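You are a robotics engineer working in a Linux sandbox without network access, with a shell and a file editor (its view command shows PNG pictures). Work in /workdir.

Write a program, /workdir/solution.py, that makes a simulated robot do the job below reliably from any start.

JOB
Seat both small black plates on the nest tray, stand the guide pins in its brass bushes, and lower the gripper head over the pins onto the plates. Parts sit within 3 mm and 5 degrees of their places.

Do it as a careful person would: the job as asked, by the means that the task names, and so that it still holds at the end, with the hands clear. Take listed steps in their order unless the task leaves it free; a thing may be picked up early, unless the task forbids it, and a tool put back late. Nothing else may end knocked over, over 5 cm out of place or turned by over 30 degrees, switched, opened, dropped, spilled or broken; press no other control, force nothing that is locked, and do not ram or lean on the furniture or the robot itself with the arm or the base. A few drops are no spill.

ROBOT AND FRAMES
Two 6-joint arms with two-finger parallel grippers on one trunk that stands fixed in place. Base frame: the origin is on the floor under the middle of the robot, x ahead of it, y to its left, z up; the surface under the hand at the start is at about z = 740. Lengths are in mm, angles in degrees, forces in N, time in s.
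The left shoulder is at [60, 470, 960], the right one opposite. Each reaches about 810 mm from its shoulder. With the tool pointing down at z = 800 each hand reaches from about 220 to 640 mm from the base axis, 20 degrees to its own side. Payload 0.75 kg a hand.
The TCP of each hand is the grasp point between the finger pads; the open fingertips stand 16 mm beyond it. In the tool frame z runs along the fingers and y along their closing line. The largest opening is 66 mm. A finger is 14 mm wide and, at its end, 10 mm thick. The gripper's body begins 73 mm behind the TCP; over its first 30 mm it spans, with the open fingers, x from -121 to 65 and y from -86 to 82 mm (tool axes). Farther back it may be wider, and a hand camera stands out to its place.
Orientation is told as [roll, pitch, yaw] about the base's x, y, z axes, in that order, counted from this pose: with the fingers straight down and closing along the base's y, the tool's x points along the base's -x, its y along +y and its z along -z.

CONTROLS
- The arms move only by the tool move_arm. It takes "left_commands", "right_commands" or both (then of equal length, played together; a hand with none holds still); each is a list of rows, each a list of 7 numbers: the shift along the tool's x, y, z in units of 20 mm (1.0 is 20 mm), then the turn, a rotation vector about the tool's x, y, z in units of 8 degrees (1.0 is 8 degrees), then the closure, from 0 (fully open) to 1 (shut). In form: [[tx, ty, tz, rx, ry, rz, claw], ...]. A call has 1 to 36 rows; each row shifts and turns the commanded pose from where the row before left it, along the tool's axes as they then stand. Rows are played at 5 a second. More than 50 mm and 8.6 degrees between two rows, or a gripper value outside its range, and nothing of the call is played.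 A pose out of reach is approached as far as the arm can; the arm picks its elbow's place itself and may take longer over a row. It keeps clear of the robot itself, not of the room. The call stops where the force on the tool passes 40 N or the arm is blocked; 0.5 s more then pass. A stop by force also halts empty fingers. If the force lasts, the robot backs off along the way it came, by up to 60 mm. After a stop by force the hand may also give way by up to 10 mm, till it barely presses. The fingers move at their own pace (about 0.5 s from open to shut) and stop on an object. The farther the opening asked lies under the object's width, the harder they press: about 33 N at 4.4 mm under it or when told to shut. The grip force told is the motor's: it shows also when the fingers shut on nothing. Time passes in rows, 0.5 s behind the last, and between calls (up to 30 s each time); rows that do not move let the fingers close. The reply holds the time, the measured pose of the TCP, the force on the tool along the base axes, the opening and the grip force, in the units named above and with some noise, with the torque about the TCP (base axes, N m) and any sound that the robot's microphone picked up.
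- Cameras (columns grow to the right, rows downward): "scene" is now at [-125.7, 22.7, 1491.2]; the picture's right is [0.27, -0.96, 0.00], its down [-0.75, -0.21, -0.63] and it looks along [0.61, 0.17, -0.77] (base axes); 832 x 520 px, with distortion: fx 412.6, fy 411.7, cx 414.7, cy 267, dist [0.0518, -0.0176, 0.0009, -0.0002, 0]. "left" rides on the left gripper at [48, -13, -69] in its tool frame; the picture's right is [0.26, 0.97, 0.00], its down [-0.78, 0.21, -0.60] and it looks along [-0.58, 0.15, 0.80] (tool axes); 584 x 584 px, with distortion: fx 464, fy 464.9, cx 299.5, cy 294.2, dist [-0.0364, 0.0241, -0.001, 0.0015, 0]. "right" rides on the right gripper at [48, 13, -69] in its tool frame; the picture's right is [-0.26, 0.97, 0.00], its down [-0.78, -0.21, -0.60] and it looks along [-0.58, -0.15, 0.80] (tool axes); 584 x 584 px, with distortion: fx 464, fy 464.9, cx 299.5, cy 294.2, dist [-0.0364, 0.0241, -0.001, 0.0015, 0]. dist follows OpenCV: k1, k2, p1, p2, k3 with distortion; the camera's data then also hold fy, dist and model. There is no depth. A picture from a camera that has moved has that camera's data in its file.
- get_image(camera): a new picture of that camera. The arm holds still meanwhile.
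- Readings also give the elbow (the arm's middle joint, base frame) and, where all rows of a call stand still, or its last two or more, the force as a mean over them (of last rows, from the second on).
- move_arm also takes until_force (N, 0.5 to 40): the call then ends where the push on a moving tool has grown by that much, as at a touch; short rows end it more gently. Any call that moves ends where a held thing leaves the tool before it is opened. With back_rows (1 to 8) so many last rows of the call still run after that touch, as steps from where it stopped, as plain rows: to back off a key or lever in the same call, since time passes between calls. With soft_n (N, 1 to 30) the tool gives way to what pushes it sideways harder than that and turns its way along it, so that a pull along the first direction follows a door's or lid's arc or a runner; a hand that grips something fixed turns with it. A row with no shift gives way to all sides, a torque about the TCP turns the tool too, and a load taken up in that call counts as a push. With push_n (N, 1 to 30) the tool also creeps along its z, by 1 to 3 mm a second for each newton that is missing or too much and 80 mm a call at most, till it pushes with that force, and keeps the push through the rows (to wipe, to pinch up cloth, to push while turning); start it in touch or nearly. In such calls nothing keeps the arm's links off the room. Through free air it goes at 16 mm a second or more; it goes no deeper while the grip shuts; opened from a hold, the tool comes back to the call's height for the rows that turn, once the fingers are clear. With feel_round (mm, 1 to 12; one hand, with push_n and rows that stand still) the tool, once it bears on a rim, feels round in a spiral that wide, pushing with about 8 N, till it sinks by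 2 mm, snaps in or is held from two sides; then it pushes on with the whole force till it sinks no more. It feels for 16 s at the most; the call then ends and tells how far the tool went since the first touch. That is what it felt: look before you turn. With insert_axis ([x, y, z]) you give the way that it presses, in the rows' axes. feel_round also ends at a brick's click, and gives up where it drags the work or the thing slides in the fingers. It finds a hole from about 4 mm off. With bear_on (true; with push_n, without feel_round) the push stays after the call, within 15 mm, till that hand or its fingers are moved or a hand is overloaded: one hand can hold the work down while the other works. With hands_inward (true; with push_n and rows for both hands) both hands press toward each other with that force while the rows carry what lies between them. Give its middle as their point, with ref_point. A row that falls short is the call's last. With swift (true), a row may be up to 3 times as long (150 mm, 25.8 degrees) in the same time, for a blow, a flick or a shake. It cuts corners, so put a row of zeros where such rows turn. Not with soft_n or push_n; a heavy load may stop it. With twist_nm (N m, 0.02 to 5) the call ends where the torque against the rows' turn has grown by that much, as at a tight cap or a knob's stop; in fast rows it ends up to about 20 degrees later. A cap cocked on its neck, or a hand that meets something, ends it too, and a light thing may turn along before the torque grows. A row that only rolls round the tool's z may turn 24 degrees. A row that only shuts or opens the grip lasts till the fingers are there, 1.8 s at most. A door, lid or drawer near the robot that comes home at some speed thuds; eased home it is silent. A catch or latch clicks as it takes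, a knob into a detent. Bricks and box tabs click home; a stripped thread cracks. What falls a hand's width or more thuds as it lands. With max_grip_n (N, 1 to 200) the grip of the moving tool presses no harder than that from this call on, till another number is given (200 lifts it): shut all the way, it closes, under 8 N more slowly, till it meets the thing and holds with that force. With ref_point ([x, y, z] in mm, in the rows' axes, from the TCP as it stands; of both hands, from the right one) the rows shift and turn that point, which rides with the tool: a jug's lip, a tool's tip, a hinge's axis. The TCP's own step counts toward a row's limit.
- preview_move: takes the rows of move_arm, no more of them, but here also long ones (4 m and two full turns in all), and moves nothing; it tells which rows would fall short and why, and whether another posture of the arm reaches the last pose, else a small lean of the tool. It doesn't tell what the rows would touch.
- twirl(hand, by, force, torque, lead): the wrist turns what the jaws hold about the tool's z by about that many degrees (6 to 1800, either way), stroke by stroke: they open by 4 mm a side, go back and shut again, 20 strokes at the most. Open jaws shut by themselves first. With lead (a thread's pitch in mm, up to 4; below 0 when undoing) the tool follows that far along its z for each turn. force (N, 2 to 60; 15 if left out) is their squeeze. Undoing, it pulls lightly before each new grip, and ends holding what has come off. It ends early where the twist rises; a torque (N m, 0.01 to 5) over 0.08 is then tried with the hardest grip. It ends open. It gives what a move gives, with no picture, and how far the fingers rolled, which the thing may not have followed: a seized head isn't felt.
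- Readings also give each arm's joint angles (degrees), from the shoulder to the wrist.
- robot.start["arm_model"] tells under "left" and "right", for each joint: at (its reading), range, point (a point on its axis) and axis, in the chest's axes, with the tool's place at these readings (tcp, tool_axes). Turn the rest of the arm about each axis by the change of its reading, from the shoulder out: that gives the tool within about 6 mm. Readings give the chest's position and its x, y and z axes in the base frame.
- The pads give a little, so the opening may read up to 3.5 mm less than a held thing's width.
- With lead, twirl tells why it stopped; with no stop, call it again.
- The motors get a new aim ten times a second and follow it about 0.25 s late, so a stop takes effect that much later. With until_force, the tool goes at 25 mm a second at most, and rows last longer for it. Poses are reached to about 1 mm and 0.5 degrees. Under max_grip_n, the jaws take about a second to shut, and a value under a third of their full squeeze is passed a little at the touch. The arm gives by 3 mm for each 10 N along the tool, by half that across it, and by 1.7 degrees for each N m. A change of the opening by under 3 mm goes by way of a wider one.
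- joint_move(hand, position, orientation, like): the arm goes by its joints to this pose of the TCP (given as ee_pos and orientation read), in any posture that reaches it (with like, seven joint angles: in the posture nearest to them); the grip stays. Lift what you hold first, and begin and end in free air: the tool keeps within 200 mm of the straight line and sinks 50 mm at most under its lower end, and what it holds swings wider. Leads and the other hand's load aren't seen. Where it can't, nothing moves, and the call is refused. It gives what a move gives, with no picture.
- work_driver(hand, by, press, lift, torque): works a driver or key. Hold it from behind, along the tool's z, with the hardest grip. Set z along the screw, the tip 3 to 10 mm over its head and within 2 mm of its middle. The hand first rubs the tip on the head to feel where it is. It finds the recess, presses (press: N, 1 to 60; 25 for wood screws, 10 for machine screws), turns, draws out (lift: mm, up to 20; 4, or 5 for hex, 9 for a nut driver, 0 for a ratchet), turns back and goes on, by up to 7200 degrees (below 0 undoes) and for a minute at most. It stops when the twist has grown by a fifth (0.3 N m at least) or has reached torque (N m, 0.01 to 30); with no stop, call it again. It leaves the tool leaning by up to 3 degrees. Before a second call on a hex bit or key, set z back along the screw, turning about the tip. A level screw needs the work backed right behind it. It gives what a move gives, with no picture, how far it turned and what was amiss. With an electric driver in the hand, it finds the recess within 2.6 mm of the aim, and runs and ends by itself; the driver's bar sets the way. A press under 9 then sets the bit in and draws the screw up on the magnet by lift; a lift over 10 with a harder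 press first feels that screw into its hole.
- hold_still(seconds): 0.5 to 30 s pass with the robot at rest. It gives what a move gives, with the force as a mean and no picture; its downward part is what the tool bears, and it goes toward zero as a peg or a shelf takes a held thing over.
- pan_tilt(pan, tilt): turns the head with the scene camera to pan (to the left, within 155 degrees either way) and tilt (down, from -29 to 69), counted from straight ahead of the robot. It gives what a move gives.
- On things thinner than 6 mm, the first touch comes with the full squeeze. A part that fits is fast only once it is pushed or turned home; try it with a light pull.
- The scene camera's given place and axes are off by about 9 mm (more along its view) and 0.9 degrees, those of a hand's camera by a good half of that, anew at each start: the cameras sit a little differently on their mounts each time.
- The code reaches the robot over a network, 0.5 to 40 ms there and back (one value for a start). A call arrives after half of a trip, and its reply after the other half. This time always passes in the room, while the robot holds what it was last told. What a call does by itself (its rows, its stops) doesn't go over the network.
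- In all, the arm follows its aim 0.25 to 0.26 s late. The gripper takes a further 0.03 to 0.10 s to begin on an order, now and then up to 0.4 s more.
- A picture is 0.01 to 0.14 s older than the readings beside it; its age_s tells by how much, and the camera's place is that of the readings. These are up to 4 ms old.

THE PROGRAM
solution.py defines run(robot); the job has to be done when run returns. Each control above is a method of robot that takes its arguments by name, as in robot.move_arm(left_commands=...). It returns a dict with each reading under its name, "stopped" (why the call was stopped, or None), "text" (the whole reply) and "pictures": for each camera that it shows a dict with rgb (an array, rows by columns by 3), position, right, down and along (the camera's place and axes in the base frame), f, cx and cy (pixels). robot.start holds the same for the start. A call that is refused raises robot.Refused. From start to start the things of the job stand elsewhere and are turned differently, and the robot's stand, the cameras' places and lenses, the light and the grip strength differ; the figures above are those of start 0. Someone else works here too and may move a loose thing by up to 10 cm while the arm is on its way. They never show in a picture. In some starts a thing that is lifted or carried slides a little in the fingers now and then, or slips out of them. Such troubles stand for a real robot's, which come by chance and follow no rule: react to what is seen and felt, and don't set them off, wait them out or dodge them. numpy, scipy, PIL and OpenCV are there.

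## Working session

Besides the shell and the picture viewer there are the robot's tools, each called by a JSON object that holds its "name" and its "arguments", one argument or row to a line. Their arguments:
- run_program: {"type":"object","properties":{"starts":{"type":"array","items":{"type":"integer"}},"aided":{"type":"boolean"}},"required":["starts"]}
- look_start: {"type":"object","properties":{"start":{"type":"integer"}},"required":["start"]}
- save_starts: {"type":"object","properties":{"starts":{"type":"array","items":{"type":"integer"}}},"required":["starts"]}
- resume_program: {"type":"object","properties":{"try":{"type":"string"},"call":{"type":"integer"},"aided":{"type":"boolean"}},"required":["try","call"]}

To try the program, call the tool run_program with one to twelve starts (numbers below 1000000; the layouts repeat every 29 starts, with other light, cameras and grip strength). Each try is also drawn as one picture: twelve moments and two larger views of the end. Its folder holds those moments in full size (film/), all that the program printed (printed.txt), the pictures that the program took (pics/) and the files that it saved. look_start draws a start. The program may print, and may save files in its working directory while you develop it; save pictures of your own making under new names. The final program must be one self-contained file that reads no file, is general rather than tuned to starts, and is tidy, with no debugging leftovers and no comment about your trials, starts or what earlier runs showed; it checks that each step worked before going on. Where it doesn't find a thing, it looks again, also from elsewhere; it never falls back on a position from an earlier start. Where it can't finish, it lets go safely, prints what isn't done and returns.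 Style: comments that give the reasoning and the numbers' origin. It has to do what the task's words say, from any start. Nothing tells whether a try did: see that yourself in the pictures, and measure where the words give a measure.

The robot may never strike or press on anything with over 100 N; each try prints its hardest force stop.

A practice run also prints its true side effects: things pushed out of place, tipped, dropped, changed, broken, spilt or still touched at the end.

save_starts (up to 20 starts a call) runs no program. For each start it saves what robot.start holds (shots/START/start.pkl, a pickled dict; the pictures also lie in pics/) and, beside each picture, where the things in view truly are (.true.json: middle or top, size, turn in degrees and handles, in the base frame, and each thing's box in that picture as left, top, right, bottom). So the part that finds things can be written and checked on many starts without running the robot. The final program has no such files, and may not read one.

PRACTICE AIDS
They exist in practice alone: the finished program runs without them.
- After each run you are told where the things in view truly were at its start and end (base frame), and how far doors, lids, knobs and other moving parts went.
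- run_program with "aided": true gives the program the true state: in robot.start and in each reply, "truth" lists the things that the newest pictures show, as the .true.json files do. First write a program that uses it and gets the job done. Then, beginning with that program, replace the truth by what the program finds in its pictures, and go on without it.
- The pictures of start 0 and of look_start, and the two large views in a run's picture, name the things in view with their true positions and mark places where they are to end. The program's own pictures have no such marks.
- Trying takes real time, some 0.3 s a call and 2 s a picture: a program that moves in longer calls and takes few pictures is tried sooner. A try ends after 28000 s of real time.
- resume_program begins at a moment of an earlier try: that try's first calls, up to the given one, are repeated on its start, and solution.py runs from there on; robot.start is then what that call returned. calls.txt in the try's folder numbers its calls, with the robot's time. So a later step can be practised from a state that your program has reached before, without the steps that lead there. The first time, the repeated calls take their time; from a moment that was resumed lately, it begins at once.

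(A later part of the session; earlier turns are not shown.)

```bash
cd /workdir && cat src/16_vision.py src/17_find.py
```

```text
# ---------------------------------------------------------------- pictures

class View:
    """A picture with the lens's distortion taken out, and the pose of its camera."""

    def __init__(self, shot, camera):
        self.focal, self.centre = np.array([shot["f"], shot["fy"]]), np.array([shot["cx"], shot["cy"]])
        K = np.array([[shot["f"], 0, shot["cx"]], [0, shot["fy"], shot["cy"]], [0, 0, 1]])
        self.size = np.array(shot["rgb"].shape[1::-1])
        maps = cv2.initUndistortRectifyMap(K, np.array(shot["dist"], float), None, K, self.size, cv2.CV_32FC1)
        self.rgb = cv2.remap(shot["rgb"], *maps, cv2.INTER_CUBIC, borderMode=cv2.BORDER_REPLICATE)
        self.smooth = cv2.GaussianBlur(self.rgb.astype("f4"), (0, 0), 0.7)
        self.camera = camera
        self.uncover()

    def at(self, camera):
        view = copy.copy(self)
        view.camera = camera
        return view

    def uncover(self):
        self.clear = np.zeros(self.size[::-1], "u1")  # where the picture isn't covered by a hand
        self.clear[4:-4, 4:-4] = 1

    def cover(self, corners, margin=7):
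        """Blank out a convex body, given by its corners in the camera's frame."""
        near = 4.0
        front, back = corners[corners[:, 2] >= near], corners[corners[:, 2] < near]
        cuts = [a + (b - a) * (a[2] - near) / (a[2] - b[2]) for a in front for b in back]
        if len(front):
            hull = cv2.convexHull(self.project(np.array([*front, *cuts]), np.eye(4)).round().astype("i4"))
            cv2.fillConvexPoly(self.clear, hull, 0)
            cv2.polylines(self.clear, [hull], True, 0, 2 * margin)

    def project(self, points, to_camera=None):
        p = carry(inverse(self.camera) if to_camera is None else to_camera, points)
        return p[..., :2] / np.maximum(p[..., 2:], 1) * self.focal + self.centre

    def rays(self, pixels):
        flat = (np.asarray(pixels, float) - self.centre) / self.focal
        return np.concatenate([flat, np.ones_like(flat[..., :1])], -1) @ self.camera[:3, :3].T

    def shows(self, pixels):
        u, v = np.moveaxis(np.clip(pixels.round(), 0, self.size - 1).astype(int), -1, 0)
        return self.clear[v, u] > 0

    def colours(self, pixels):
        return cv2.remap(self.smooth, np.atleast_3d(pixels).astype("f4"), None, cv2.INTER_LINEAR)

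    def seek(self, pixels, normals, is_line, reach):
        """The clearest edges (or dark lines) along each pixel's normal: how far off, and how clear (0 to 1)."""
        steps = np.arange(-reach - 2.5, reach + 2.6, 0.5)
        track = pixels[:, None] + normals[:, None] * steps[:, None]
        along = (normals[:, ::-1] * (-1, 1))[:, None]
        profile = sum(self.colours(track + k * along) for k in (-1, 0, 1)) / 3
        grey = profile.mean(2)
        contrast = np.linalg.norm(profile[:, 5:-3] - profile[:, 3:-5], axis=2)
        groove = np.minimum(grey[:, 8:], grey[:, :-8]) / 2 + (grey[:, 8:] + grey[:, :-8]) / 4 - grey[:, 4:-4]
        strength = np.where(is_line[:, None], groove, contrast)
        before, at, after = strength[:, :-2], strength[:, 1:-1], strength[:, 2:]
        peaks = np.where((at >= before) & (at > after) & (at > FAINTEST_EDGE), at, 0)
        offsets = steps[5:-5] + (before - after) / np.minimum(before - 2 * at + after, -1e-6) / 4
        best = np.arange(len(pixels))[:, None], np.argsort(-peaks)[:, :4]
        return np.clip(offsets[best], -reach, reach), peaks[best] / (peaks[best] + 2 * FAINTEST_EDGE)

    def match(self, shape, to_camera, reach, others=()):
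        """A shape's edge points in sight, their pixels and normals, and the edges seen near each."""
        points, tangents, is_line = shape.edges(inverse(to_camera)[:3, 3])
        pixels = self.project(points, to_camera)
        seen = self.shows(pixels)
        for other in others:
            seen &= ~other.hides(self.camera[:3, 3], carry(self.camera @ to_camera, points), 0.0)
        points, pixels = points[seen], pixels[seen]
        normals = unit(self.project(points + 0.1 * tangents[seen], to_camera) - pixels)[:, ::-1] * (1, -1)
        edges = self.seek(pixels, normals, is_line[seen], reach) if seen.any() else np.zeros((2, 0, 4))
        return points, pixels, normals, *edges


FAINTEST_EDGE = 4.0  # grey levels over a pixel; the cameras' grain stays under this once smoothed


def fit(shape, views, placed, spread, reaches, others=()):
    """Pull a shape's edges onto those in the views. Returns the best numbers x and their covariance.

    placed(x) gives the shape's pose in each camera, and x is expected to be zero within spread.
    Edges are sought within each of the reaches (pixels) in turn. A bevel or a shadow puts a
    second edge beside the right one, so each round climbs from many starts and keeps the best.
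    """
    x, prior = np.zeros(len(spread)), np.diag(1 / np.array(spread, float) ** 2)
    starts = np.random.default_rng(0).normal(size=(24, len(x))) * np.linspace(0, 1.5, 24)[:, None] ** 0.5
    for reach in reaches:
        poses, parts = [placed(x + 1e-3 * e) for e in np.eye(len(x))], []
        for i, (view, T) in enumerate(zip(views, placed(x))):
            points, pixels, normals, offsets, clear = view.match(shape, T, reach, others)
            moved = np.array([view.project(points, p[i]) for p in poses]) - pixels
            parts.append([a[clear[:, 0] > 0] for a in ((moved * normals).sum(2).T / 1e-3, offsets, clear)])
        J, offsets, clear = (np.vstack(part).astype("f4") for part in zip(*parts))
        width, worth = max(reach / 5, 0.6), 0.2  # neighbouring points err alike: five are worth one
        scatter = np.linalg.inv(J.T @ J * len(x) / (len(J) + 1) / (0.4 * reach) ** 2 + prior)
        steps = starts @ np.linalg.cholesky(scatter).T
        climb = np.linalg.inv(0.7 * worth * J.T @ J / width ** 2 + prior)
        for _ in range(12):
            misses = (offsets.T[:, None] - steps.astype("f4") @ J.T) / np.float32(width)
            likely = clear.T[:, None] * np.exp(-0.5 * np.minimum(misses ** 2, 40))
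            total = likely.sum(0) + np.float32(0.15)  # a point may also have no edge of its own
            merit = worth * np.log(total).sum(1) - 0.5 * (x + steps) ** 2 @ prior.diagonal()
            steps = steps + (worth / width * ((likely * misses).sum(0) / total) @ J - (x + steps) @ prior) @ climb
        x = x + steps[merit.argmax()]
    weight = 1 - 0.15 / total[merit.argmax()]
    return x, np.linalg.inv(J.T @ (J * weight[:, None]) + prior)


def agreement(thing, views, others=()):
    """The share of a thing's edge points in sight that lie on an edge in the views, and their number."""
    hits = []
    for view in views:
        offsets, clear = view.match(thing.shape, inverse(view.camera) @ thing.pose, 2.0, others)[3:]
        hits += list(((np.abs(offsets) < 1) & (clear > 0)).any(1))
    return sum(hits) / (len(hits) + 5), len(hits)


def refine(thing, views, reaches=(10, 5, 2.5), spread=(8, 8, 8, 8, 8, 8), others=()):
    """The thing at the pose near its own that fits the views best.

    Of several views each may be aimed a little off, as the joint readings are rounded.
    """
    pivot, slack = shift(thing.middle), [0.15, 0.15] * len(views) if len(views) > 1 else []

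    def moved(x):
        return pivot @ nudge(x) @ inverse(pivot) @ thing.pose

    def cameras(x):
        return [view.camera @ turn(*x[6 + 2 * i:8 + 2 * i], 0) if slack else view.camera for i, view in enumerate(views)]

    x, covariance = fit(thing.shape, views, lambda x: [inverse(camera) @ moved(x) for camera in cameras(x)],
                        [*spread, *slack], reaches, others)
    found = Thing(thing.shape, moved(x))
    found.score, found.support = agreement(found, [view.at(camera) for view, camera in zip(views, cameras(x))], others)
    found.doubt = np.sqrt(np.diag(covariance))[:6]
    return found


class EdgeMap:
    """A grid over the bench: how well the views agree on a level edge, by direction, height and place.

    An edge in a picture may lie at any height along its line of sight, but only at its true
    height does it fall into the same cell from all sides.
    """
    CELL = np.array([3.0, 3.0, 4.0])
    DIRECTIONS = 16

    def __init__(self, views, low, high):
        self.low = np.array(low, float)
        self.count = np.ceil((high - self.low) / self.CELL).astype(int) + 1
        nx, ny, nz = self.count
        centres = self.low + self.CELL * np.moveaxis(np.mgrid[:nx:2, :ny:2, :nz], 0, -1)
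        total, seen = np.zeros((self.DIRECTIONS, nx, ny, nz), "f4"), np.full((nx, ny, nz), 0.8, "f4")
        for view in views:
            total += self.edges(view)
            seen += view.shows(view.project(centres)).repeat(2, 0).repeat(2, 1)[:nx, :ny]
        # Print and clutter have edges in all directions; taking off the mean keeps them from fitting anything.
        total = (total - total.mean(0)) / seen
        self.grid = np.ascontiguousarray(np.moveaxis(100 * total, 3, 1)).astype("i2")

    def edges(self, view):
        dx, dy = (cv2.Sobel(view.smooth, cv2.CV_32F, *order) for order in ((1, 0), (0, 1)))
        thin = cv2.Canny(dx.astype("i2"), dy.astype("i2"), 4 * FAINTEST_EDGE, 8 * FAINTEST_EDGE, L2gradient=True)
        v, u = np.nonzero(thin * view.clear)
        colour = (dx[v, u] ** 2 + dy[v, u] ** 2).argmax(1)
        pixels, tangents = np.c_[u, v], unit(np.c_[-dy[v, u, colour], dx[v, u, colour]])
        rays = view.rays(pixels)
        direction = self.direction(np.cross(np.cross(rays, view.rays(pixels + tangents)), UP))
        eye, heights = view.camera[:3, 3], self.low[2] + self.CELL[2] * np.arange(self.count[2])
        length = (heights[:, None] - eye[2]) / np.minimum(rays[:, 2], -1e-3)
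        cells = np.round((eye + length[..., None] * rays - self.low) / self.CELL).astype(int)
        inside = ((cells >= 0) & (cells < self.count)).all(2) & (length > 0)
        hits = np.zeros((self.DIRECTIONS, *self.count), "u1")
        hits[(np.broadcast_to(direction, inside.shape)[inside], *cells[inside].T)] = 100
        flat = hits.reshape(-1, *self.count[1:])
        hits = np.maximum(flat, cv2.dilate(flat, np.ones((3, 3))) // 10 * 7).reshape(hits.shape)
        hits = np.maximum(hits, np.maximum(np.roll(hits, 1, 0), np.roll(hits, -1, 0)) // 10 * 7)
        return hits * np.float32(0.01)

    def direction(self, tangents):
        half_turns = np.arctan2(tangents[:, 1], tangents[:, 0]) / np.pi
        return np.round(half_turns * self.DIRECTIONS).astype(int) % self.DIRECTIONS

    def erase(self, thing):
        """Take out the edges of a thing that is known."""
        for solid in thing.shape.solids:
            cells = np.round((carry(thing.pose, solid.corners) - self.low) / self.CELL).astype("i4")
            inside = cv2.fillConvexPoly(np.zeros(self.count[:2], "u1"), cv2.convexHull(cells[:, 1::-1].copy()), 1)
            self.grid[:, max(cells[:, 2].min() - 3, 0):cells[:, 2].max() + 1, cv2.dilate(inside, None) > 0] = 0

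    def search(self, shape, rests, count, yaws=(0, 360), apart=12.0):
        """The likeliest poses of a shape, best first. rests are its poses but for x, y and yaw.

        Its edges count in four groups, one for each side, and all have to fit: else any long
        line, such as a mat's border, would pass for half a thing.
        """
        size = np.linalg.norm(shape.corners - shape.middle, axis=1).max()
        pad, (nx, ny, nz) = int(size / self.CELL[0]) + 2, self.count
        grid = np.pad(self.grid, ((0, 0), (0, 0), (pad, pad), (pad, pad)))
        best, which, tried = np.zeros((nx, ny), "f4"), np.zeros((nx, ny), int), []
        for rest in rests:
            rest = shift(-carry(rest, shape.middle) * (1, 1, 0)) @ rest
            points, tangents, _ = shape.edges(carry(inverse(rest), (0, 0, 3000)))
            points, tangents = carry(rest, points), tangents @ rest[:3, :3].T
            sides = np.where(np.abs(tangents[:, 0]) > 0.7, points[:, 1] > 0, 2 + (points[:, 0] > 0))
            groups = [np.flatnonzero((sides == side) & (np.abs(tangents[:, 2]) < 0.5)) for side in range(4)]
            groups = [group[::len(group) // 22 + 1] for group in groups]
            for yaw in np.arange(*yaws, np.degrees(1.6 * self.CELL[0] / size)):
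                T, product = turn(0, 0, yaw), np.ones((nx, ny), "f4")
                cells = np.round((carry(T, points) - UP * self.low[2]) / self.CELL).astype(int) + (pad, pad, 0)
                directions = self.direction(tangents @ T[:3, :3].T)
                for group in groups:
                    total = np.zeros((nx, ny), "i2")
                    for (x, y, z), d in zip(cells[group].tolist(), directions[group].tolist()):
                        if 0 <= z < nz:
                            total += grid[d, z, x:x + nx, y:y + ny]
                    product *= np.maximum(total * np.float32(0.01 / len(group)), 0) + 0.03
                which[product > best] = len(tried)
                np.maximum(best, product, out=best)
                tried.append(T @ rest)
        found = []
        for _ in range(count):
            x, y = map(int, np.unravel_index(best.argmax(), best.shape))
            place = shift(*(self.low + self.CELL * (x, y, 0))[:2])
            found.append(Thing(shape, place @ tried[which[x, y]], best[x, y] ** 0.25))
            cv2.circle(best, (y, x), int(apart / self.CELL[0]), 0, -1)
        return found


# ---------------------------------------------------------------- finding things

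def resting(shape, height, about_x=0.0, about_y=0.0):
    """A shape's pose with its middle at a height over the bench, and tilted."""
    return shift(0, 0, TABLE + height) @ turn(about_x, about_y, 0) @ shift(-shape.middle)


# How each thing may lie. A plate may be propped on a rib or a case by its end or by its side.
RESTS = {
    HEAD: [resting(HEAD, 45.4), resting(HEAD, 49, 0, 5), resting(HEAD, 53), resting(HEAD, 20, 90)],
    PLATE: [resting(PLATE, z) for z in (4, 20)] + [resting(PLATE, 12, 0, 11), resting(PLATE, 16, 0, 17),
                                                   resting(PLATE, 13, 21), resting(PLATE, 8, 8)],
    PIN: [resting(PIN, 6, 0, 90)],
    **{shape: [shift(0, 0, TABLE)] for shape in (BLOCK, CASE, REST, STAND)}}


def showing(thing, views, most=5):
    """The views that show a thing best: much of it, and from near."""
    shares = [view.shows(view.project(thing.corners)).mean() for view in views]
    worth = [share / np.linalg.norm(view.camera[:3, 3] - thing.middle) for share, view in zip(shares, views)]
    return [views[i] for i in np.argsort(worth)[::-1] if shares[i] > 0.4][:most]


def find(shape, edges, views, others):
    """The thing of this shape that fits the views best, or None if none fits well.

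    In the edge map's best guesses, real things have 0.75 to 0.98 of their edges borne out,
    and mistaken ones seldom over 0.6.
    """
    spread = (6, 6, 4, 8, 8, 6) if shape in (HEAD, PLATE, PIN) else (6, 6, 1, 0.3, 0.3, 6)
    best = Thing(shape, np.eye(4), 0.65)
    for guess in edges.search(shape, RESTS[shape], 12):
        if best.score < 0.85 and showing(guess, views):
            found = refine(guess, showing(guess, views), (8, 4, 2), spread, others)
            known = any(other.shape is shape and np.linalg.norm(other.middle - found.middle) < 15 for other in others)
            if found.score > best.score and not known:
                best = found
    return best if best.score > 0.65 else None
```

```bash
cd /workdir && cat src/18_hand.py src/19_linkage.py src/20_arm.py src/30_room.py
```

```text
# ---------------------------------------------------------------- the hand, in the tool frame

OPENING = 66.0
FINGERTIP = 16.0
PAD_X = 3.5  # the middle of the fingertips lies this far toward the camera


def finger_section(z, width, side):
    """A finger's corners at one z. It is a wedge, measured in the hand cameras' pictures."""
    back = FINGERTIP - max(z, -40.0)
    return [(x, side * (width / 2 + y), z) for x in (-1.4 - 0.36 * back, 8.4 + 0.22 * back)
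            for y in (0.0, 1.9 + 0.45 * back)]


def fingers(width):
    """The two fingers, with the edges that stand out against the bench in the hand's own pictures."""
    solids, edges = [], []
    for side in (1, -1):
        solids.append(Solid([c for z in (FINGERTIP, -40, -73) for c in finger_section(z, width, side)]))
        y, z = width / 2 - 0.15, FINGERTIP - 0.4
        edges += [segment((8.4, side * y, z), (-1.4, side * y, z), 10),
                  segment((-1.4, side * y, z), (-12.2, side * (y + 3), z - 30), 25),
                  segment((8.4, side * (y + 1.9), z), (12.2, side * (y + 10.9), z - 20), 20)]
    return Shape("fingers", solids, edges), Shape("fingers' edges", [Solid(np.eye(4)[:, :3])], edges)


def finger_points(width):
    """Points all over both fingers, and on the lobes at their roots."""
    sections = np.array([finger_section(z, width, side) for side in (1, -1) for z in (16, 13, 10, *range(6, -73, -6))])
    lobes = [lattice((34, side * width / 2, -62), (34, side * (width / 2 + 26), -38), 13) for side in (1, -1)]
    return np.vstack([(sections + np.roll(sections, k, 1)).reshape(-1, 3) / 2 for k in range(3)] + lobes)


# Within the spans that the task gives: the rail, the bracket on one side of it, the camera
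# on the other, and the wrist behind them.
HAND_BOXES = [((-26, -86, -112), (26, 86, -73)), ((-121, -32, -150), (-26, 32, -95)),
              ((26, -28, -92), (67, 28, -58)), ((-40, -40, -235), (40, 40, -112))]
HAND_POINTS = np.vstack([lattice(low, high, 18) for low, high in HAND_BOXES])


def camera_mount(side):
    """The hand camera, as given in the task."""
    s = 1 if side == "left" else -1
    axes = [[0.256 * s, -0.7758, -0.5768], [0.9667, 0.2055 * s, 0.1527 * s], [0.0, -0.5966, 0.8025]]
    return pose(Rotation.from_matrix(axes).as_matrix(), (48, -13 * s, -69))


# ---------------------------------------------------------------- an arm's kinematics
# Lengths and joint ranges are those of robot.start["arm_model"].

SHOULDER = {"left": np.array([60.0, 470.0, 960.0]), "right": np.array([60.0, -470.0, 960.0])}
UPPER_ARM, FOREARM, HAND = np.array([60.0, 0.0, 300.0]), 300.0, 199.7
# The ranges less a margin. The elbow is straight at 11 degrees and the wrist at 0: near these
# a small step of the tool takes a large one of the joints.
JOINT_MIN = np.array([-170, -100, 26, -120, 14, -170])
JOINT_MAX = np.array([170, 68, 168, 120, 122, 170])
# The mass (kg) that the upper arm, the forearm and the hand each carry at their end, for an arm of this build.
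CARRIED = np.array([2.08, 1.21, 0.41])
# The shoulder holds any load, but raises only so much moment (kg m): briskly the first, slowly the second.
EASY_MOMENT, MOST_MOMENT = 1.05, 1.2


class Linkage:
    """An arm and its camera as they truly are: as given, but for errors that differ at each start."""
    # The usual size of these errors: the shoulder's pose, the joints' zeros, the camera's mount.
    ERRORS = np.array([6, 2.5, 1.5, 0.25, 0.45, 0.01, 0.7, 0.5, 0.5, 2.5, 2.5, 2.5, 3, 3, 7, 0.4, 0.4, 0.4])

    def __init__(self, side):
        self.side = side
        # The arms mirror each other, so the joints that turn about a link count the other way on the left.
        self.sense = np.array([-1, 1, 1, -1, 1, -1]) if side == "left" else np.ones(6)
        self.given_mount = camera_mount(side)
        self.tune(np.zeros(18))

    def tune(self, errors):
        self.errors = errors
        self.base = shift(SHOULDER[self.side]) @ nudge(errors[:6])
        self.offsets = errors[6:12]
        self.mount = self.given_mount @ nudge(errors[12:])

    def links(self, q):
        """Elbow, wrist and tool pose at the true joint angles q."""
        a = np.radians(q) * self.sense
        R = self.base[:3, :3] @ about_z(a[0]) @ about_y(a[1])
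        elbow = self.base[:3, 3] + R @ UPPER_ARM
        R = R @ about_y(a[2])
        wrist = elbow + FOREARM * R[:, 2]
        R = R @ about_z(a[3]) @ about_y(a[4]) @ about_z(a[5])
        return elbow, wrist, pose(R, wrist + HAND * R[:, 2])

    def forward(self, q):
        return self.links(q)[2]

    def moment(self, q, weight):
        """What the arm and a load in its hand weigh on the shoulder."""
        elbow, wrist, tool = self.links(q)
        links = np.diff([self.base[:3, 3], elbow, wrist, tool[:3, 3]], axis=0)[:, :2]
        return (CARRIED + weight) @ links @ unit(links[0] + links[1]) / 1000

    def eye(self, reading):
        """The camera's pose at these joint readings."""
        return self.forward(reading + self.offsets) @ self.mount

    def solve(self, T, slack=0.0):
        """True joint angles, elbow up, for a tool pose; None where it is out of comfortable reach."""
        T = inverse(self.base) @ T
        w = T[:3, 3] - HAND * T[:3, 2]
        d, upper, kink = np.linalg.norm(w), np.linalg.norm(UPPER_ARM), np.arctan2(UPPER_ARM[0], UPPER_ARM[2])
        if not 50 < d < upper + FOREARM:
            return None
        waist = np.arctan2(w[1], w[0])
        shoulder = np.arccos(w[2] / d) - np.arccos((upper ** 2 + d ** 2 - FOREARM ** 2) / (2 * upper * d)) - kink
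        elbow = np.pi + kink - np.arccos((upper ** 2 + FOREARM ** 2 - d ** 2) / (2 * upper * FOREARM))
        M = (about_z(waist) @ about_y(shoulder + elbow)).T @ T[:3, :3]
        wrist = np.arctan2(M[1, 2], M[0, 2]), np.arccos(np.clip(M[2, 2], -1, 1)), np.arctan2(M[2, 1], -M[2, 0])
        q = np.degrees([waist, shoulder, elbow, *wrist]) * self.sense
        inside = (q - self.offsets >= JOINT_MIN - slack) & (q - self.offsets <= JOINT_MAX + slack)
        return q if inside.all() else None


# ---------------------------------------------------------------- moving an arm

# How far the arm's weight drags the shoulder and elbow below their aim.
SAG = np.array([0.0, 0.6, 0.35, 0.0, 0.0, 0.0])
# What a miss counts: sideways in full, height and tilt little, as things are set down by feel,
# and a degree of yaw what it makes at the head's bushes.
MISS_WEIGHTS = np.array([1.0, 1.0, 0.3, 0.6, 0.6, 1.5])


class Arm(Linkage):
    """One arm, moved in true poses."""

    def __init__(self, robot, side):
        super().__init__(side)
        self.robot, self.given = robot, Linkage(side)
        self.wound = np.zeros(6)  # how far each joint's aim is ahead of it, within the dead band
        self.claw = 0.0
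        self.load = None  # what the hand holds, with its pose in the tool frame
        self.take(robot.start)

    def take(self, reply):
        self.reply = reply
        # The third of the seven joints is fixed. The angles are less noisy than the pose reading.
        self.reading = np.delete(np.array(reply[self.side + "_joint angles"], float), 2)
        self.width = reply[self.side + "_gripper_width"]
        self.force = np.array(reply[self.side + "_force"], float)
        return reply

    @property
    def q(self):
        return self.reading + self.offsets

    @property
    def tool(self):
        return self.forward(self.q)

    @property
    def weight(self):
        return WEIGHTS[self.load.shape] if self.load else 0.0

    @property
    def cloud(self):
        """Points on the hand and its load."""
        return np.vstack([HAND_POINTS, finger_points(self.width)] + ([self.load.cloud] if self.load else []))

    def dead_band(self, q):
        """Half the play that friction gives each joint, from stepping the arm to and fro.

        The shoulder's grows with the load on it, and so with the hand's distance.
        """
        distance = np.linalg.norm((self.forward(q)[:3, 3] - SHOULDER[self.side])[:2])
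        return np.array([0.12, 0.22 + 0.00105 * distance, 0.42, 0.1, 0.1, 0.1])

    def rest(self):
        """Wait till the joints stand still."""
        for _ in range(8):
            before = self.reading
            self.take(self.robot.hold_still(seconds=0.5))
            if np.abs(self.reading - before).max() < 0.15:
                return

    def send(self, rows, **options):
        return self.take(self.robot.move_arm(**{self.side + "_commands": rows}, **options))

    def play(self, path, rest=1, **options):
        """Run through true joint angles. Each joint is aimed a dead band ahead, so that it follows.

        Rows count from the commanded pose, which is never told, so they are built as steps from
        where the arm is read to be. Returns False if the move was stopped.
        """
        begin = last = self.q
        aim, rows = self.given.forward(self.reading + self.wound - SAG), []
        for q in path:
            band = self.dead_band(q)
            self.wound = np.clip(self.wound + 15 * (q - last), -band, band)
            goal = self.given.forward(q - self.offsets + self.wound - SAG)
            step = numbers(inverse(aim) @ goal)
            rise = (last - q)[1] / 0.4 if self.moment(last, self.weight) > EASY_MOMENT else 0
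            parts = int(max(np.linalg.norm(step[:3]) / 48, np.linalg.norm(step[3:]) / 8.4, rise)) + 1
            for i in range(parts):
                row = numbers(inverse(nudge(step * i / parts)) @ nudge(step * (i + 1) / parts))
                rows.append([*map(float, row / [20, 20, 20, 8, 8, 8]), self.claw])
            last, aim = q, goal
        rows += [[0.0] * 6 + [self.claw]] * rest
        for first in range(0, len(rows), 36):
            if self.send(rows[first:first + 36], **options)["stopped"]:
                self.wound = np.zeros(6)
                return False
        if np.abs(last - begin).max() < 3:
            self.wound = np.clip(self.wound + last - self.q, -band, band)
        return True

    def line(self, goal, step=25.0, **options):
        """Go straight to a pose, step mm a row."""
        here = self.tool
        spin = numbers(goal @ inverse(here))[3:]
        way = goal[:3, 3] - here[:3, 3]
        count = int(max(np.linalg.norm(way) / step, np.linalg.norm(spin) / 6)) + 1
        path = [self.solve(shift(here[:3, 3] + way * t) @ turn(spin * t) @ pose(here[:3, :3]), slack=8)
                for t in np.arange(1, count + 1) / count]
        if any(q is None for q in path):
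            raise Mishap("a straight move leaves the %s arm's reach" % self.side)
        return self.play(path, **options)

    def lift(self, height):
        """Go straight up to a height. Where the shoulder is overloaded the elbow does it, and the hand tilts a little."""
        for _ in range(3):
            here, path = self.tool, [self.q]
            across = unit(np.cross(UP, here[:3, 3] - SHOULDER[self.side]))
            for z in np.linspace(here[2, 3], height, int(abs(height - here[2, 3]) / 8) + 2)[1:]:
                tilts = (self.solve(shift(*here[:2, 3], z) @ turn(across * tilt) @ pose(here[:3, :3]), slack=8)
                         for tilt in np.arange(0, 20, 0.25))
                path += itertools.islice((q for q in tilts if q is not None and self.manages(path[-1], q)), 1)
            if height - here[2, 3] < 5 or len(path) == 1 or not self.play(path[1:]):
                return

    def manages(self, begin, end):
        """Whether the shoulder is strong enough for this small step."""
        return end[1] > begin[1] - 0.02 or self.moment(end, self.weight) < MOST_MOMENT

    def miss(self, q, goal, point):
        T = self.forward(q)
        return MISS_WEIGHTS * np.r_[carry(T, point) - carry(goal, point), numbers(T @ inverse(goal))[3:]]

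    def correct(self, goal, point, **options):
        """One step toward a pose near by, for a point of the tool's frame.

        The big joints stick, so they are left alone when nearly right, and the wrist makes up for them.
        """
        q, want = self.q, self.solve(goal, slack=8)
        if want is None:
            raise Mishap("a place lies beyond the %s arm's reach" % self.side)
        q = np.where(np.abs(want - q) > (0.12, 0.17, 0.22, 0, 0, 0), want, q)
        q[3:] = least_squares(lambda wrist: self.miss(np.r_[q[:3], wrist], goal, point), q[3:], max_nfev=4).x
        return self.play([q], **options)

    def settle(self, goal, point=(0, 0, 0), tolerance=0.8, tries=8):
        """Take out what friction left over."""
        for _ in range(tries):
            if np.linalg.norm(self.miss(self.q, goal, point)) < tolerance or not self.correct(goal, point):
                return

    def open(self, width, **options):
        self.claw = float(np.clip(1 - width / OPENING, 0, 1))
        self.send([[0.0] * 6 + [self.claw]] * 3, **options)

    def swing(self, q, step=40.0):
        """Go to the joint angles q, all joints together, starting and ending gently."""
        begin = self.q
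        poses = [self.forward(begin + (q - begin) * t) for t in np.linspace(0, 1, 9)]
        length, turned = np.sum([gap(a, b) for a, b in zip(poses, poses[1:])], axis=0)
        count = int(max(length / step, turned / 7)) + 2
        pace = np.minimum(np.minimum(np.arange(count) + 1, count - np.arange(count)), 2.0)
        return self.play([begin + (q - begin) * t for t in np.cumsum(pace) / pace.sum()], rest=2)


# ---------------------------------------------------------------- keeping clear of things

FAR = 2000.0
# What stands round the work area, as boxes (x from, x to, y from, y to, height) from the tray's
# middle, measured in the scene picture: two signs, the wall, the valve panel and its leads.
FURNITURE = [(340, FAR, 145, FAR, 320), (328, FAR, -FAR, -440, 320), (540, FAR, -FAR, FAR, 900),
             (130, 320, 200, FAR, 65), (-FAR, 130, 188, FAR, 18)]
PLATFORM = (200.0, 95.0)  # the robot's own deck: its front edge, and its height over the bench


class Relief:
    """The height of what stands on the bench, on a grid. A hand is free while it stays above it."""
    CELL, LOW, HIGH = 2.0, np.array([0.0, -800.0]), np.array([1000.0, 800.0])

    def __init__(self, tray_place, things):
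        self.height = np.full(self.cells(self.HIGH)[::-1], TABLE, "f4")
        self.grown = {}
        for x0, x1, y0, y1, height in FURNITURE:
            self.add(lattice((x0, y0, 0), (x1, y1, height), 3 * FAR) + (*tray_place[:2], TABLE))
        self.add(lattice((-FAR, -FAR, TABLE), (PLATFORM[0], FAR, TABLE + PLATFORM[1]), 3 * FAR))
        for shoulder in SHOULDER.values():
            self.add(cylinder(250, 0, 60).corners + shoulder)
        for thing in things:
            for solid in thing.shape.solids:
                self.add(carry(thing.pose, solid.corners))

    def cells(self, points):
        return np.round((points[..., :2] - self.LOW) / self.CELL).astype("i4")

    def add(self, corners):
        """Raise the grid to the top of a convex body."""
        inside = cv2.fillConvexPoly(np.zeros(self.height.shape, "u1"), cv2.convexHull(self.cells(corners)), 1)
        rows, columns = np.nonzero(inside)
        top = corners[:, 2].max()
        if len(rows) < 5000:  # a loose thing, whose top may slope
            planes = Solid(corners).planes
            planes = planes[planes[:, 2] > 0.7]
            places = np.c_[columns, rows] * self.CELL + self.LOW
            top = ((-planes[:, 3] - places @ planes[:, :2].T) / planes[:, 2]).min(1, initial=top)
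        self.height[rows, columns] = np.maximum(self.height[rows, columns], top)

    def under(self, points, margin):
        """The greatest height within margin of each point."""
        if margin not in self.grown:
            size = 2 * round(margin / self.CELL) + 1
            self.grown[margin] = cv2.dilate(self.height, cv2.getStructuringElement(cv2.MORPH_ELLIPSE, (size, size)))
        cells = np.clip(self.cells(points), 0, np.array(self.height.shape[::-1]) - 1)
        return self.grown[margin][cells[..., 1], cells[..., 0]]

    def clearance(self, points, margin, floor=0.0):
        """How far the points stay above all that is within margin, and above a floor over the bench."""
        return float((points[..., 2] - np.maximum(self.under(points, margin), TABLE + floor)).min())


def arm_points(arm, q, cloud):
    """The hand's cloud at these joint angles, and points along the underside of the forearm."""
    elbow, wrist, tool = arm.links(q)
    return np.vstack([carry(tool, cloud), np.linspace(wrist, elbow, 8)[:-2] - 40 * UP])


def route(arm, begin, end, relief, floor):
    """Joint angles to pass on a free way from begin to end, or None.

    Raising the shoulder, and folding the elbow if need be, lifts the hand from any posture.
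    The first and last stretch may be as tight as the ends are; the rest stays above floor.
    """
    cloud = arm.cloud

    def room(q, margin, floor=0.0):
        return relief.clearance(arm_points(arm, q, cloud), margin, floor)

    def free(a, b, margin, least, floor=0.0):
        path = np.linspace(a, b, int(np.abs(b - a) @ (1, 1, 1, 0.4, 0.4, 0.25)) + 2)
        return all(room(q, margin, floor) >= least for q in path) and all(map(arm.manages, path, path[1:]))

    def raised(q, outward):
        least = min(room(q, 6) - 2, 6)
        options = [q + (0, -lift, fold * lift, 0, -fold * lift / 2, 0) for lift in (0, 3, 6, 10, 15, 22, 30, 40)
                   for fold in ((0, 1) if lift else (0,))]
        return [o for o in options if o[2] < JOINT_MAX[2] and room(o, 16, floor) >= 16
                and free(*(q, o)[::1 if outward else -1], 6, least)]

    def unburdened(q):
        """Ways to where the shoulder can rise: up by the elbow, then the hand tucked in by the wrist."""
        least = min(room(q, 6) - 2, 6)
        for up, tuck in sorted(itertools.product(range(0, 36, 5), range(0, 70, 10)), key=lambda way: 2 * way[0] + way[1]):
            high = q + (0, 0, -up, 0, up, 0)
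            tucked = high + (0, 0, 0, 0, tuck, 0)
            if (high[2] > 16 and tucked[4] < JOINT_MAX[4] + 8 and arm.moment(tucked, arm.weight) < MOST_MOMENT - 0.02
                    and free(q, high, 6, least) and free(high, tucked, 6, least)):
                yield [high, tucked]

    landings = raised(end, False)
    for first in itertools.islice(unburdened(begin), 6):
        ways = itertools.product(raised(first[-1], True), landings)
        for a, b in sorted(ways, key=lambda way: np.abs(way[0] - first[-1]).sum() + np.abs(way[1] - end).sum()):
            if free(a, b, 16, 16, floor):
                way = [begin, *first, a, b, end]
                return [q for before, q in zip(way, way[1:]) if (q != before).any()]
    return None
```

```bash
cd /workdir && cat src/35_plan.py src/40_cell.py
```

```text
# ---------------------------------------------------------------- choosing a grip, a hand and a way

APPROACH = 50.0  # how far the open hand comes in along its fingers
LIFT = 45.0  # how far a thing goes straight up: out of its hole, and over its neighbours


class Grip:
    """A way to hold a shape: the tool's pose in its frame, the width between the pads, and a cost.

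    The middle of the fingertips goes to point, and by depth further along the fingers.
    """

    def __init__(self, axes, point, depth, width, cost):
        self.pose = shift(point) @ axes @ shift(-PAD_X, 0, depth - FINGERTIP)
        self.width, self.cost = width, cost


def plate_grips():
    """Across the plate, with the fingertips' lower corner near its underside."""
    for lean, along, height in itertools.product((0, 12, 24, 34, 43, -12, -24, -33, -40), range(-30, 31, 10), (0.3, 2.5)):
        tip = (along + 4 * np.tan(np.radians(lean)), 0, height + 4.9 * np.sin(np.radians(abs(lean))))
        yield Grip(tool_axes(0, lean), tip, 0, 46, (lean / 25) ** 2 + (along / 18) ** 2 + height / 2)


def pin_grips():
    """From above, deep enough to hold it in line. Only a pin that lies is taken at a slant by the very tips."""
    for lean in (0, 12, 24, 36, -12, -24, -36):
        yield Grip(tool_axes(0, lean), (0, 0, 76), 14, 12, (lean / 25) ** 2)
    for lean in (50, 60, 70, -50, -60, -70):
        yield Grip(tool_axes(0, lean), (0, 0, 64), 2.5, 12, 2 + (lean / 40) ** 2)


def head_grips():
    """By its block: across the beam, or, as is needed when it lies on its side, along the beam."""
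    for lean in (0, 12, 24, 34, 44, -12, -24, -34, -44):
        yield Grip(tool_axes(0, lean), (0, 0, GRIP_Z), 13, 40, (lean / 25) ** 2)
    for lean in (0, 15, 30, 45, 52, 60, 75, 90, -15, -30, -45, -52, -60, -75, -90):
        yield Grip(tool_axes(90, lean), (0, 0, GRIP_Z + 7), 10, 44, 1 + (lean / 40) ** 2)


def clear_of(shape, grip):
    hand = np.vstack([HAND_POINTS, finger_points(grip.width + 8)])
    return all(shape.distance(carry(grip.pose @ shift(0, 0, -back), hand)) > 1.5 for back in (0, 10, 20, 30))


GRIPS = {shape: [grip for grip in grips if clear_of(shape, grip)]
         for shape, grips in ((PLATE, plate_grips()), (PIN, pin_grips()), (HEAD, head_grips()))}
# The turns that leave a shape as it is.
SYMMETRIES = {PLATE: [turn(0, 0, 0), turn(0, 0, 180)], HEAD: [turn(0, 0, 0), turn(0, 0, 180)],
              PIN: [end @ turn(0, 0, spin) for end in (np.eye(4), shift(0, 0, PIN_LENGTH) @ turn(180, 0, 0))
                    for spin in range(0, 360, 15)]}
# Room beside each finger, and beside that to the next thing, with what each pair costs.
FINGER_ROOM = [(8, 6, 0.0), (6, 4, 0.5), (4.5, 2, 1.5), (3.5, 0, 4.0)]


class Stance:
    """An arm that holds a thing at one pose in one grip, as it is picked up or put down."""

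    def __init__(self, arm, grip, T, opening, cost):
        self.arm, self.grip, self.pose, self.opening, self.cost = arm, grip, T, opening, cost


def stance(arm, grip, shape, T, relief):
    """The stance, if the hand can come in along its fingers and go straight up from there; else None."""
    tool = T @ grip.pose
    if tool[2, 2] > -0.3:
        return None
    path = []
    for at in (tool, tool @ shift(0, 0, -APPROACH), shift(LIFT * UP) @ tool, shift(2 * LIFT * UP) @ tool):
        path.append(arm.solve(at))
        if path[-1] is None or np.abs(path[-1] - path[0]).max() > 50:
            return None
    body = min(relief.clearance(arm_points(arm, q, HAND_POINTS), 8) for q in path[:2])
    if body < 5:
        return None
    # A stretched arm is less exact, a straight wrist has to swing round, and the last joint needs some turn left.
    q = np.array(path)
    strain = [(45 - q[:, 2].min()) / 10, (35 - q[:, 4].min()) / 10, (np.abs(q[:, 5]).max() - 145) / 15,
              (np.abs(q[:, 3]).max() - 50) / 30, (20 - body) / 12, (arm.moment(q[0], WEIGHTS[shape]) - 1.1) / 0.08]
    for beside, margin, cost in FINGER_ROOM:
        opening = min(grip.width + 2 * beside, OPENING)
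        if relief.clearance(carry(tool, finger_points(opening)), margin) > -1:  # the tips may brush what it lies on
            return Stance(arm, grip, T, opening, cost + np.sum(np.maximum(strain, 0) ** 2))
    return None


def stances(shape, T, relief, holds):
    """For each hold (an arm and a grip) that works on a thing at T, its best stance."""
    best = {}
    for arm, grip in holds:
        options = [stance(arm, grip, shape, T @ same, relief) for same in SYMMETRIES[shape]]
        if any(options):
            best[arm, grip] = min(filter(None, options), key=lambda option: option.cost)
    return best


def cheapest(picks, puts):
    """The cost, and the stances to pick up and to put down in, of the best hold that both have."""
    moves = [(hold[1].cost + picks[hold].cost + puts[hold].cost, picks[hold], puts[hold]) for hold in picks if hold in puts]
    return min(moves, key=lambda move: move[0], default=(np.inf, None, None))


def free_spots(shape, relief, tray_place):
    """Poses on the bare bench where a thing can be left for a new grip."""
    rests = [shift(0, 0, TABLE)] + ([resting(HEAD, 20, 90)] if shape is HEAD else [])
    for x, y, yaw, rest in itertools.product(range(-60, 300, 30), range(-120, 400, 30), range(0, 360, 30), rests):
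        T = shift(tray_place[0] + x, y, 0) @ turn(0, 0, yaw) @ rest
        points = carry(T, shape.cloud)
        if (yaw < 180 or T[2, 2] < 0.5) and points[:, 0].min() > tray_place[0] - 85 and relief.under(points, 12).max() <= TABLE:
            yield T


def plan(thing, goal, arms, relief, tray_place):
    """The stances for the next move of a thing toward its goal, and whether that move gets it there.

    Where no one grip serves well both ends, the thing is first put down somewhere that suits two.
    """
    holds = list(itertools.product(arms, GRIPS[thing.shape]))
    picks, puts = stances(thing.shape, thing.pose, relief, holds), stances(thing.shape, goal, relief, holds)
    if not picks or not puts:
        raise GiveUp("no hand can hold the %s %s" % (thing.shape.name, "in its place" if picks else "where it lies"))
    cost, pick, put = cheapest(picks, puts)
    best, extra = (cost, pick, put, True), 6.0  # what a further move counts
    first, second = (dict(sorted(ends.items(), key=lambda item: item[0][1].cost + item[1].cost)[:10]) for ends in (picks, puts))
    least = extra + sum(min(hold[1].cost + end.cost for hold, end in ends.items()) for ends in (first, second))
    for spot in free_spots(thing.shape, relief, tray_place) if cost > least and thing.shape is not PIN else ():
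        cost, pick, put = cheapest(first, stances(thing.shape, spot, relief, first))
        cost += extra + np.linalg.norm(spot[:3, 3] - (thing.middle + goal[:3, 3]) / 2) / 300
        if cost < best[0]:
            cost += cheapest(stances(thing.shape, spot, relief, second), second)[0]
            best = min(best, (cost, pick, put, False), key=lambda move: move[0])
    if not np.isfinite(best[0]):
        raise GiveUp("no way was found to bring the %s to its place" % thing.shape.name)
    return best


# ---------------------------------------------------------------- looking, and calibrating on the tray

# Out to the sides, where an idle arm is out of the other's way and of the scene camera's.
PARKED = {"left": shift(330, 520, 1020) @ tool_axes(10), "right": shift(330, -520, 1020) @ tool_axes(-10)}
# Things may have been moved unseen, so an empty hand travels above the tallest of them, a standing pin.
HEADROOM = 120.0
# The tray is seen from these sides: azimuth from the arm's own, lean, distance.
TRAY_VIEWS = [(-140, -30, 300), (-35, -5, 210), (0, 20, 250), (35, 10, 420), (70, -20, 330), (140, -35, 360)]
# From the tray's middle: spots whose views overlap on the mat behind and to the right of it.
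SURVEY_SPOTS = {"left": [(130, 50), (300, 40), (280, -60), (150, -140), (30, -200)],
                "right": [(230, -140), (230, -260), (110, -300), (0, -280)]}
WORK_AREA = np.array([(-90, -460, -4), (440, 220, 96)])
COUNTS = {HEAD: 1, PLATE: 2, CASE: 2, BLOCK: 1, REST: 1, STAND: 1, PIN: 2}


class Cell:
    """The robot, and what it knows of the bench."""

    def __init__(self, robot):
        self.robot = robot
        self.arms = {side: Arm(robot, side) for side in SHOULDER}
        self.tray, self.things = None, []

    def relief(self, without=None):
        return Relief(self.tray.pose[:3, 3], self.others(without))

    def picture(self, arm):
        arm.rest()
        view = View(self.robot.get_image(camera=arm.side)["pictures"][arm.side], np.eye(4))
        view.arm, view.reading, view.width = arm, arm.reading, arm.width
        return self.aim(view)

    @staticmethod
    def aim(view):
        """Give a hand's view its camera pose and finger mask from the arm's present calibration."""
        view.camera = view.arm.eye(view.reading)
        view.uncover()
        for finger in fingers(view.width)[0].solids:
            view.cover(carry(inverse(view.arm.mount), finger.corners))
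        return view

    def travel(self, arm, goal):
        """Move a hand to a pose by a free way. A load is carried low, so that it can't fall far."""
        for other in self.arms.values():
            if other is not arm and gap(other.tool, PARKED[other.side])[0] > 80 and goal is not PARKED[arm.side]:
                self.travel(other, PARKED[other.side])
        end = arm.solve(goal, slack=8)
        way = None if end is None else route(arm, arm.q, end, self.relief(), 0 if arm.load else HEADROOM)
        if way is None:
            raise Mishap("the %s arm finds no free way" % arm.side)
        for q in way:
            if not arm.swing(q):
                raise Mishap("the %s arm was stopped on its way: %s" % (arm.side, arm.reply["stopped"]))

    def viewpoint(self, arm, target, distance, azimuth, lean):
        """The free tool pose nearest to these wishes that shows target clear of the fingers."""
        relief, cloud = self.relief(), np.vstack([HAND_POINTS, finger_points(OPENING)])
        sight = carry(pose(arm.mount[:3, :3]), unit(np.array([0, -0.22, 1])))
        azimuth += heading(target - SHOULDER[arm.side])
        wishes = itertools.product(range(-180, 180, 10), range(-45, 46, 5), (1, 1.2, 1.5, 1.9))
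        for spin, tilt, far in sorted(wishes, key=lambda w: 0.3 * abs(w[0]) + abs(w[1] - lean) + 100 * w[2]):
            axes = tool_axes(azimuth + spin, tilt)
            T = shift(target - carry(axes, arm.mount[:3, 3] + sight * distance * far)) @ axes
            q = arm.solve(T)
            if q is not None and abs(q[3]) < 60 and q[2] > 32 and relief.clearance(arm_points(arm, q, cloud), 24, HEADROOM) > 25:
                return T
        return None

    def look(self, arm, target, distance, azimuth=0.0, lean=-10.0):
        """A list with the hand's view of target; empty if it can't be seen from anywhere."""
        T = self.viewpoint(arm, np.array(target, float), distance, azimuth, lean)
        if T is None:
            return []
        self.travel(arm, T)
        return [self.picture(arm)]

    def find_tray(self):
        """Find the tray roughly with the scene camera, which is up to 3 cm off on the bench."""
        for pan, tilt in ((3, 50), (20, 55), (-15, 55), (10, 42)):
            self.robot.pan_tilt(pan=pan, tilt=tilt)
            shot = self.robot.get_image(camera="scene")["pictures"]["scene"]
            axes = Rotation.from_matrix(np.array([shot["right"], shot["down"], shot["along"]]).T).as_matrix()
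            view = View(shot, pose(axes, shot["position"]))
            edges = EdgeMap([view], (220, -300, TABLE - 12), (620, 400, TABLE + 52))
            guesses = edges.search(TRAY, [shift(0, 0, TABLE + dz) for dz in (-16, 0, 16)], 5, yaws=(-90, 90))
            best = max((refine(guess, [view], (4, 2.5), (15, 15, 15, 2, 2, 5)) for guess in guesses),
                       key=lambda thing: thing.score)
            if best.score > 0.55:
                eye, middle = view.camera[:3, 3], best.middle
                place = eye + (middle - eye) * (TABLE + TRAY.middle[2] - eye[2]) / (middle[2] - eye[2])
                self.tray = Thing(TRAY, shift(*place[:2], TABLE) @ turn(0, 0, heading(best.pose[:3, 0])))
                return
        raise GiveUp("the nest tray was not found")

    def sight_tray(self, view):
        """The camera's pose in the tray's frame, and its covariance; None if the tray doesn't show well."""
        middle, yaw = self.tray.middle, heading(self.tray.pose[:3, 0])
        edges = EdgeMap([view], middle - (70, 70, 45), middle + (70, 70, 65))
        guesses = edges.search(TRAY, [shift(0, 0, TABLE + dz) for dz in range(-40, 41, 8)], 3, (yaw - 10, yaw + 12))
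        fits = [refine(guess, [view], (12, 6, 3, 2), (20, 20, 20, 5, 5, 5)) for guess in guesses]
        best = max(fits, key=lambda thing: thing.score, default=None)
        if best is None or best.score < 0.7 or best.support < 150:
            return None
        _, covariance = fit(TRAY, [view], lambda x: [inverse(view.camera @ nudge(x)) @ best.pose],
                            (20, 20, 20, 5, 5, 5), (2,))
        return inverse(best.pose) @ view.camera, covariance

    def sight_fingers(self, arm, views):
        """The camera's mount as the open fingers show it, and its covariance."""
        bare = [copy.copy(view) for view in views]
        for view in bare:
            view.uncover()
        shape = fingers(np.mean([view.width for view in views]))[1]
        x, covariance = fit(shape, bare, lambda x: [inverse(arm.mount @ nudge(x))] * len(bare),
                            (4, 4, 4, 0.5, 0.5, 0.5), (20, 10, 5, 2.5))
        return arm.mount @ nudge(x), covariance

    def adjust(self, sightings, mounts):
        """Solve for the arms' errors and the tray's pose, which lies flat on the bench."""
        spread = np.r_[20, 20, 0.3, 0.02, 0.02, 2, Linkage.ERRORS, Linkage.ERRORS]
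        noise = np.diag([0.4, 0.4, 0.4, 0.08, 0.08, 0.08]) ** 2  # readings come in tenths of a degree
        level = shift(*self.tray.pose[:2, 3], TABLE) @ turn(0, 0, heading(self.tray.pose[:3, 0]))

        def weighed(seen, covariance, expected):
            miss = np.linalg.solve(np.linalg.cholesky(covariance + noise), numbers(inverse(seen) @ expected))
            return miss / (1 + miss @ miss / 25) ** 0.35  # a sighting that is far out counts little

        def misses(x):
            self.tray = Thing(TRAY, level @ nudge(x[:6]))
            for arm, errors in zip(self.arms.values(), x[6:].reshape(2, -1)):
                arm.tune(errors)
            return np.concatenate(
                [weighed(self.tray.pose @ camera, covariance, arm.eye(reading))
                 for arm, reading, camera, covariance in sightings]
                + [weighed(*mounts[arm], arm.mount) for arm in mounts] + [x / spread])

        guess = np.concatenate([np.zeros(6)] + [arm.errors for arm in self.arms.values()])
        misses(least_squares(misses, guess, x_scale=spread, ftol=1e-4).x)

    def calibrate(self):
        """See the tray from several sides with each hand. Returns the views."""
        views, sightings, mounts = [], [], {}
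        for arm in self.arms.values():
            own, seen = [], 0
            for attempt, (azimuth, lean, distance) in enumerate(TRAY_VIEWS * 2):
                if attempt >= len(TRAY_VIEWS) and seen >= 5:
                    break
                for view in self.look(arm, self.tray.middle, distance, azimuth + 20 * (attempt // 6), lean):
                    own.append(view)
                    sighting = self.sight_tray(view)
                    if sighting:
                        seen += 1
                        sightings.append((arm, view.reading, *sighting))
                        self.adjust(sightings, mounts)
            if seen < 3:
                raise GiveUp("the %s hand's camera doesn't see the tray well enough" % arm.side)
            mounts[arm] = self.sight_fingers(arm, own)
            self.adjust(sightings, mounts)
            views += own + self.overlook(arm)
        return [self.aim(view) for view in views]

    def overlook(self, arm, azimuth=0.0):
        """Views of the work area on the arm's side.

        The camera looks ahead of the fingers, so far spots are seen steeply only with the hand turned round.
        """
        views = []
        for i, spot in enumerate(SURVEY_SPOTS[arm.side]):
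            target = self.tray.pose[:3, 3] + (*spot, 0)
            far = np.linalg.norm((target - SHOULDER[arm.side])[:2]) > 560
            views += self.look(arm, target, 370, azimuth + (-1) ** i * (150 if far else 25), -35 if far else -15)
        return views

    def of(self, shape):
        return [thing for thing in self.things if thing.shape is shape]

    def others(self, thing):
        return [other for other in self.things + [self.tray] if other is not thing]

    def survey(self, views):
        """Bring the list of things up to date: check the known ones in these views, and seek the rest."""
        for thing in list(self.things):
            if showing(thing, views):
                found = refine(thing, showing(thing, views), (8, 4, 2), (3, 3, 2, 2, 2, 3), self.others(thing))
                note('  check', thing.shape.name, found.score, found.support, numbers(inverse(thing.pose) @ found.pose))  # DEV
                if found.score > 0.55:
                    thing.pose = found.pose
                elif found.support > 40:
                    self.things.remove(thing)
        edges = None
        for shape, count in COUNTS.items():
            if shape is PIN:
                self.find_standing_pins(views)
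            while len(self.of(shape)) < count:
                if edges is None:
                    edges = EdgeMap(views, *(self.tray.pose[:3, 3] + WORK_AREA))
                    for thing in self.others(None):
                        edges.erase(thing)
                found = find(shape, edges, views, self.others(None))
                if found is None:
                    break
                note('  found', shape.name, found.score, found.middle, numbers(found.pose)[3:])  # DEV
                self.things.append(found)
                edges.erase(found)

    def find_standing_pins(self, views):
        holes = [block.pose @ shift(x, 0, PIN_FLOOR) for block in self.of(BLOCK) for x in (-PIN_X, PIN_X)]
        for hole in holes + [self.tray.pose @ place for place in PLACES[PIN]]:
            pin = Thing(PIN, hole)
            if len(self.of(PIN)) < 2 and showing(pin, views) and all(gap(hole, known.pose)[0] > 10 for known in self.of(PIN)):
                pin = refine(pin, showing(pin, views), (4, 2), (1, 1, 1, 1, 1, 0.01), self.others(None))
                note('  pin?', pin.score, pin.support, pin.middle)  # DEV
                if pin.score > 0.45:
                    self.things.append(pin)
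```

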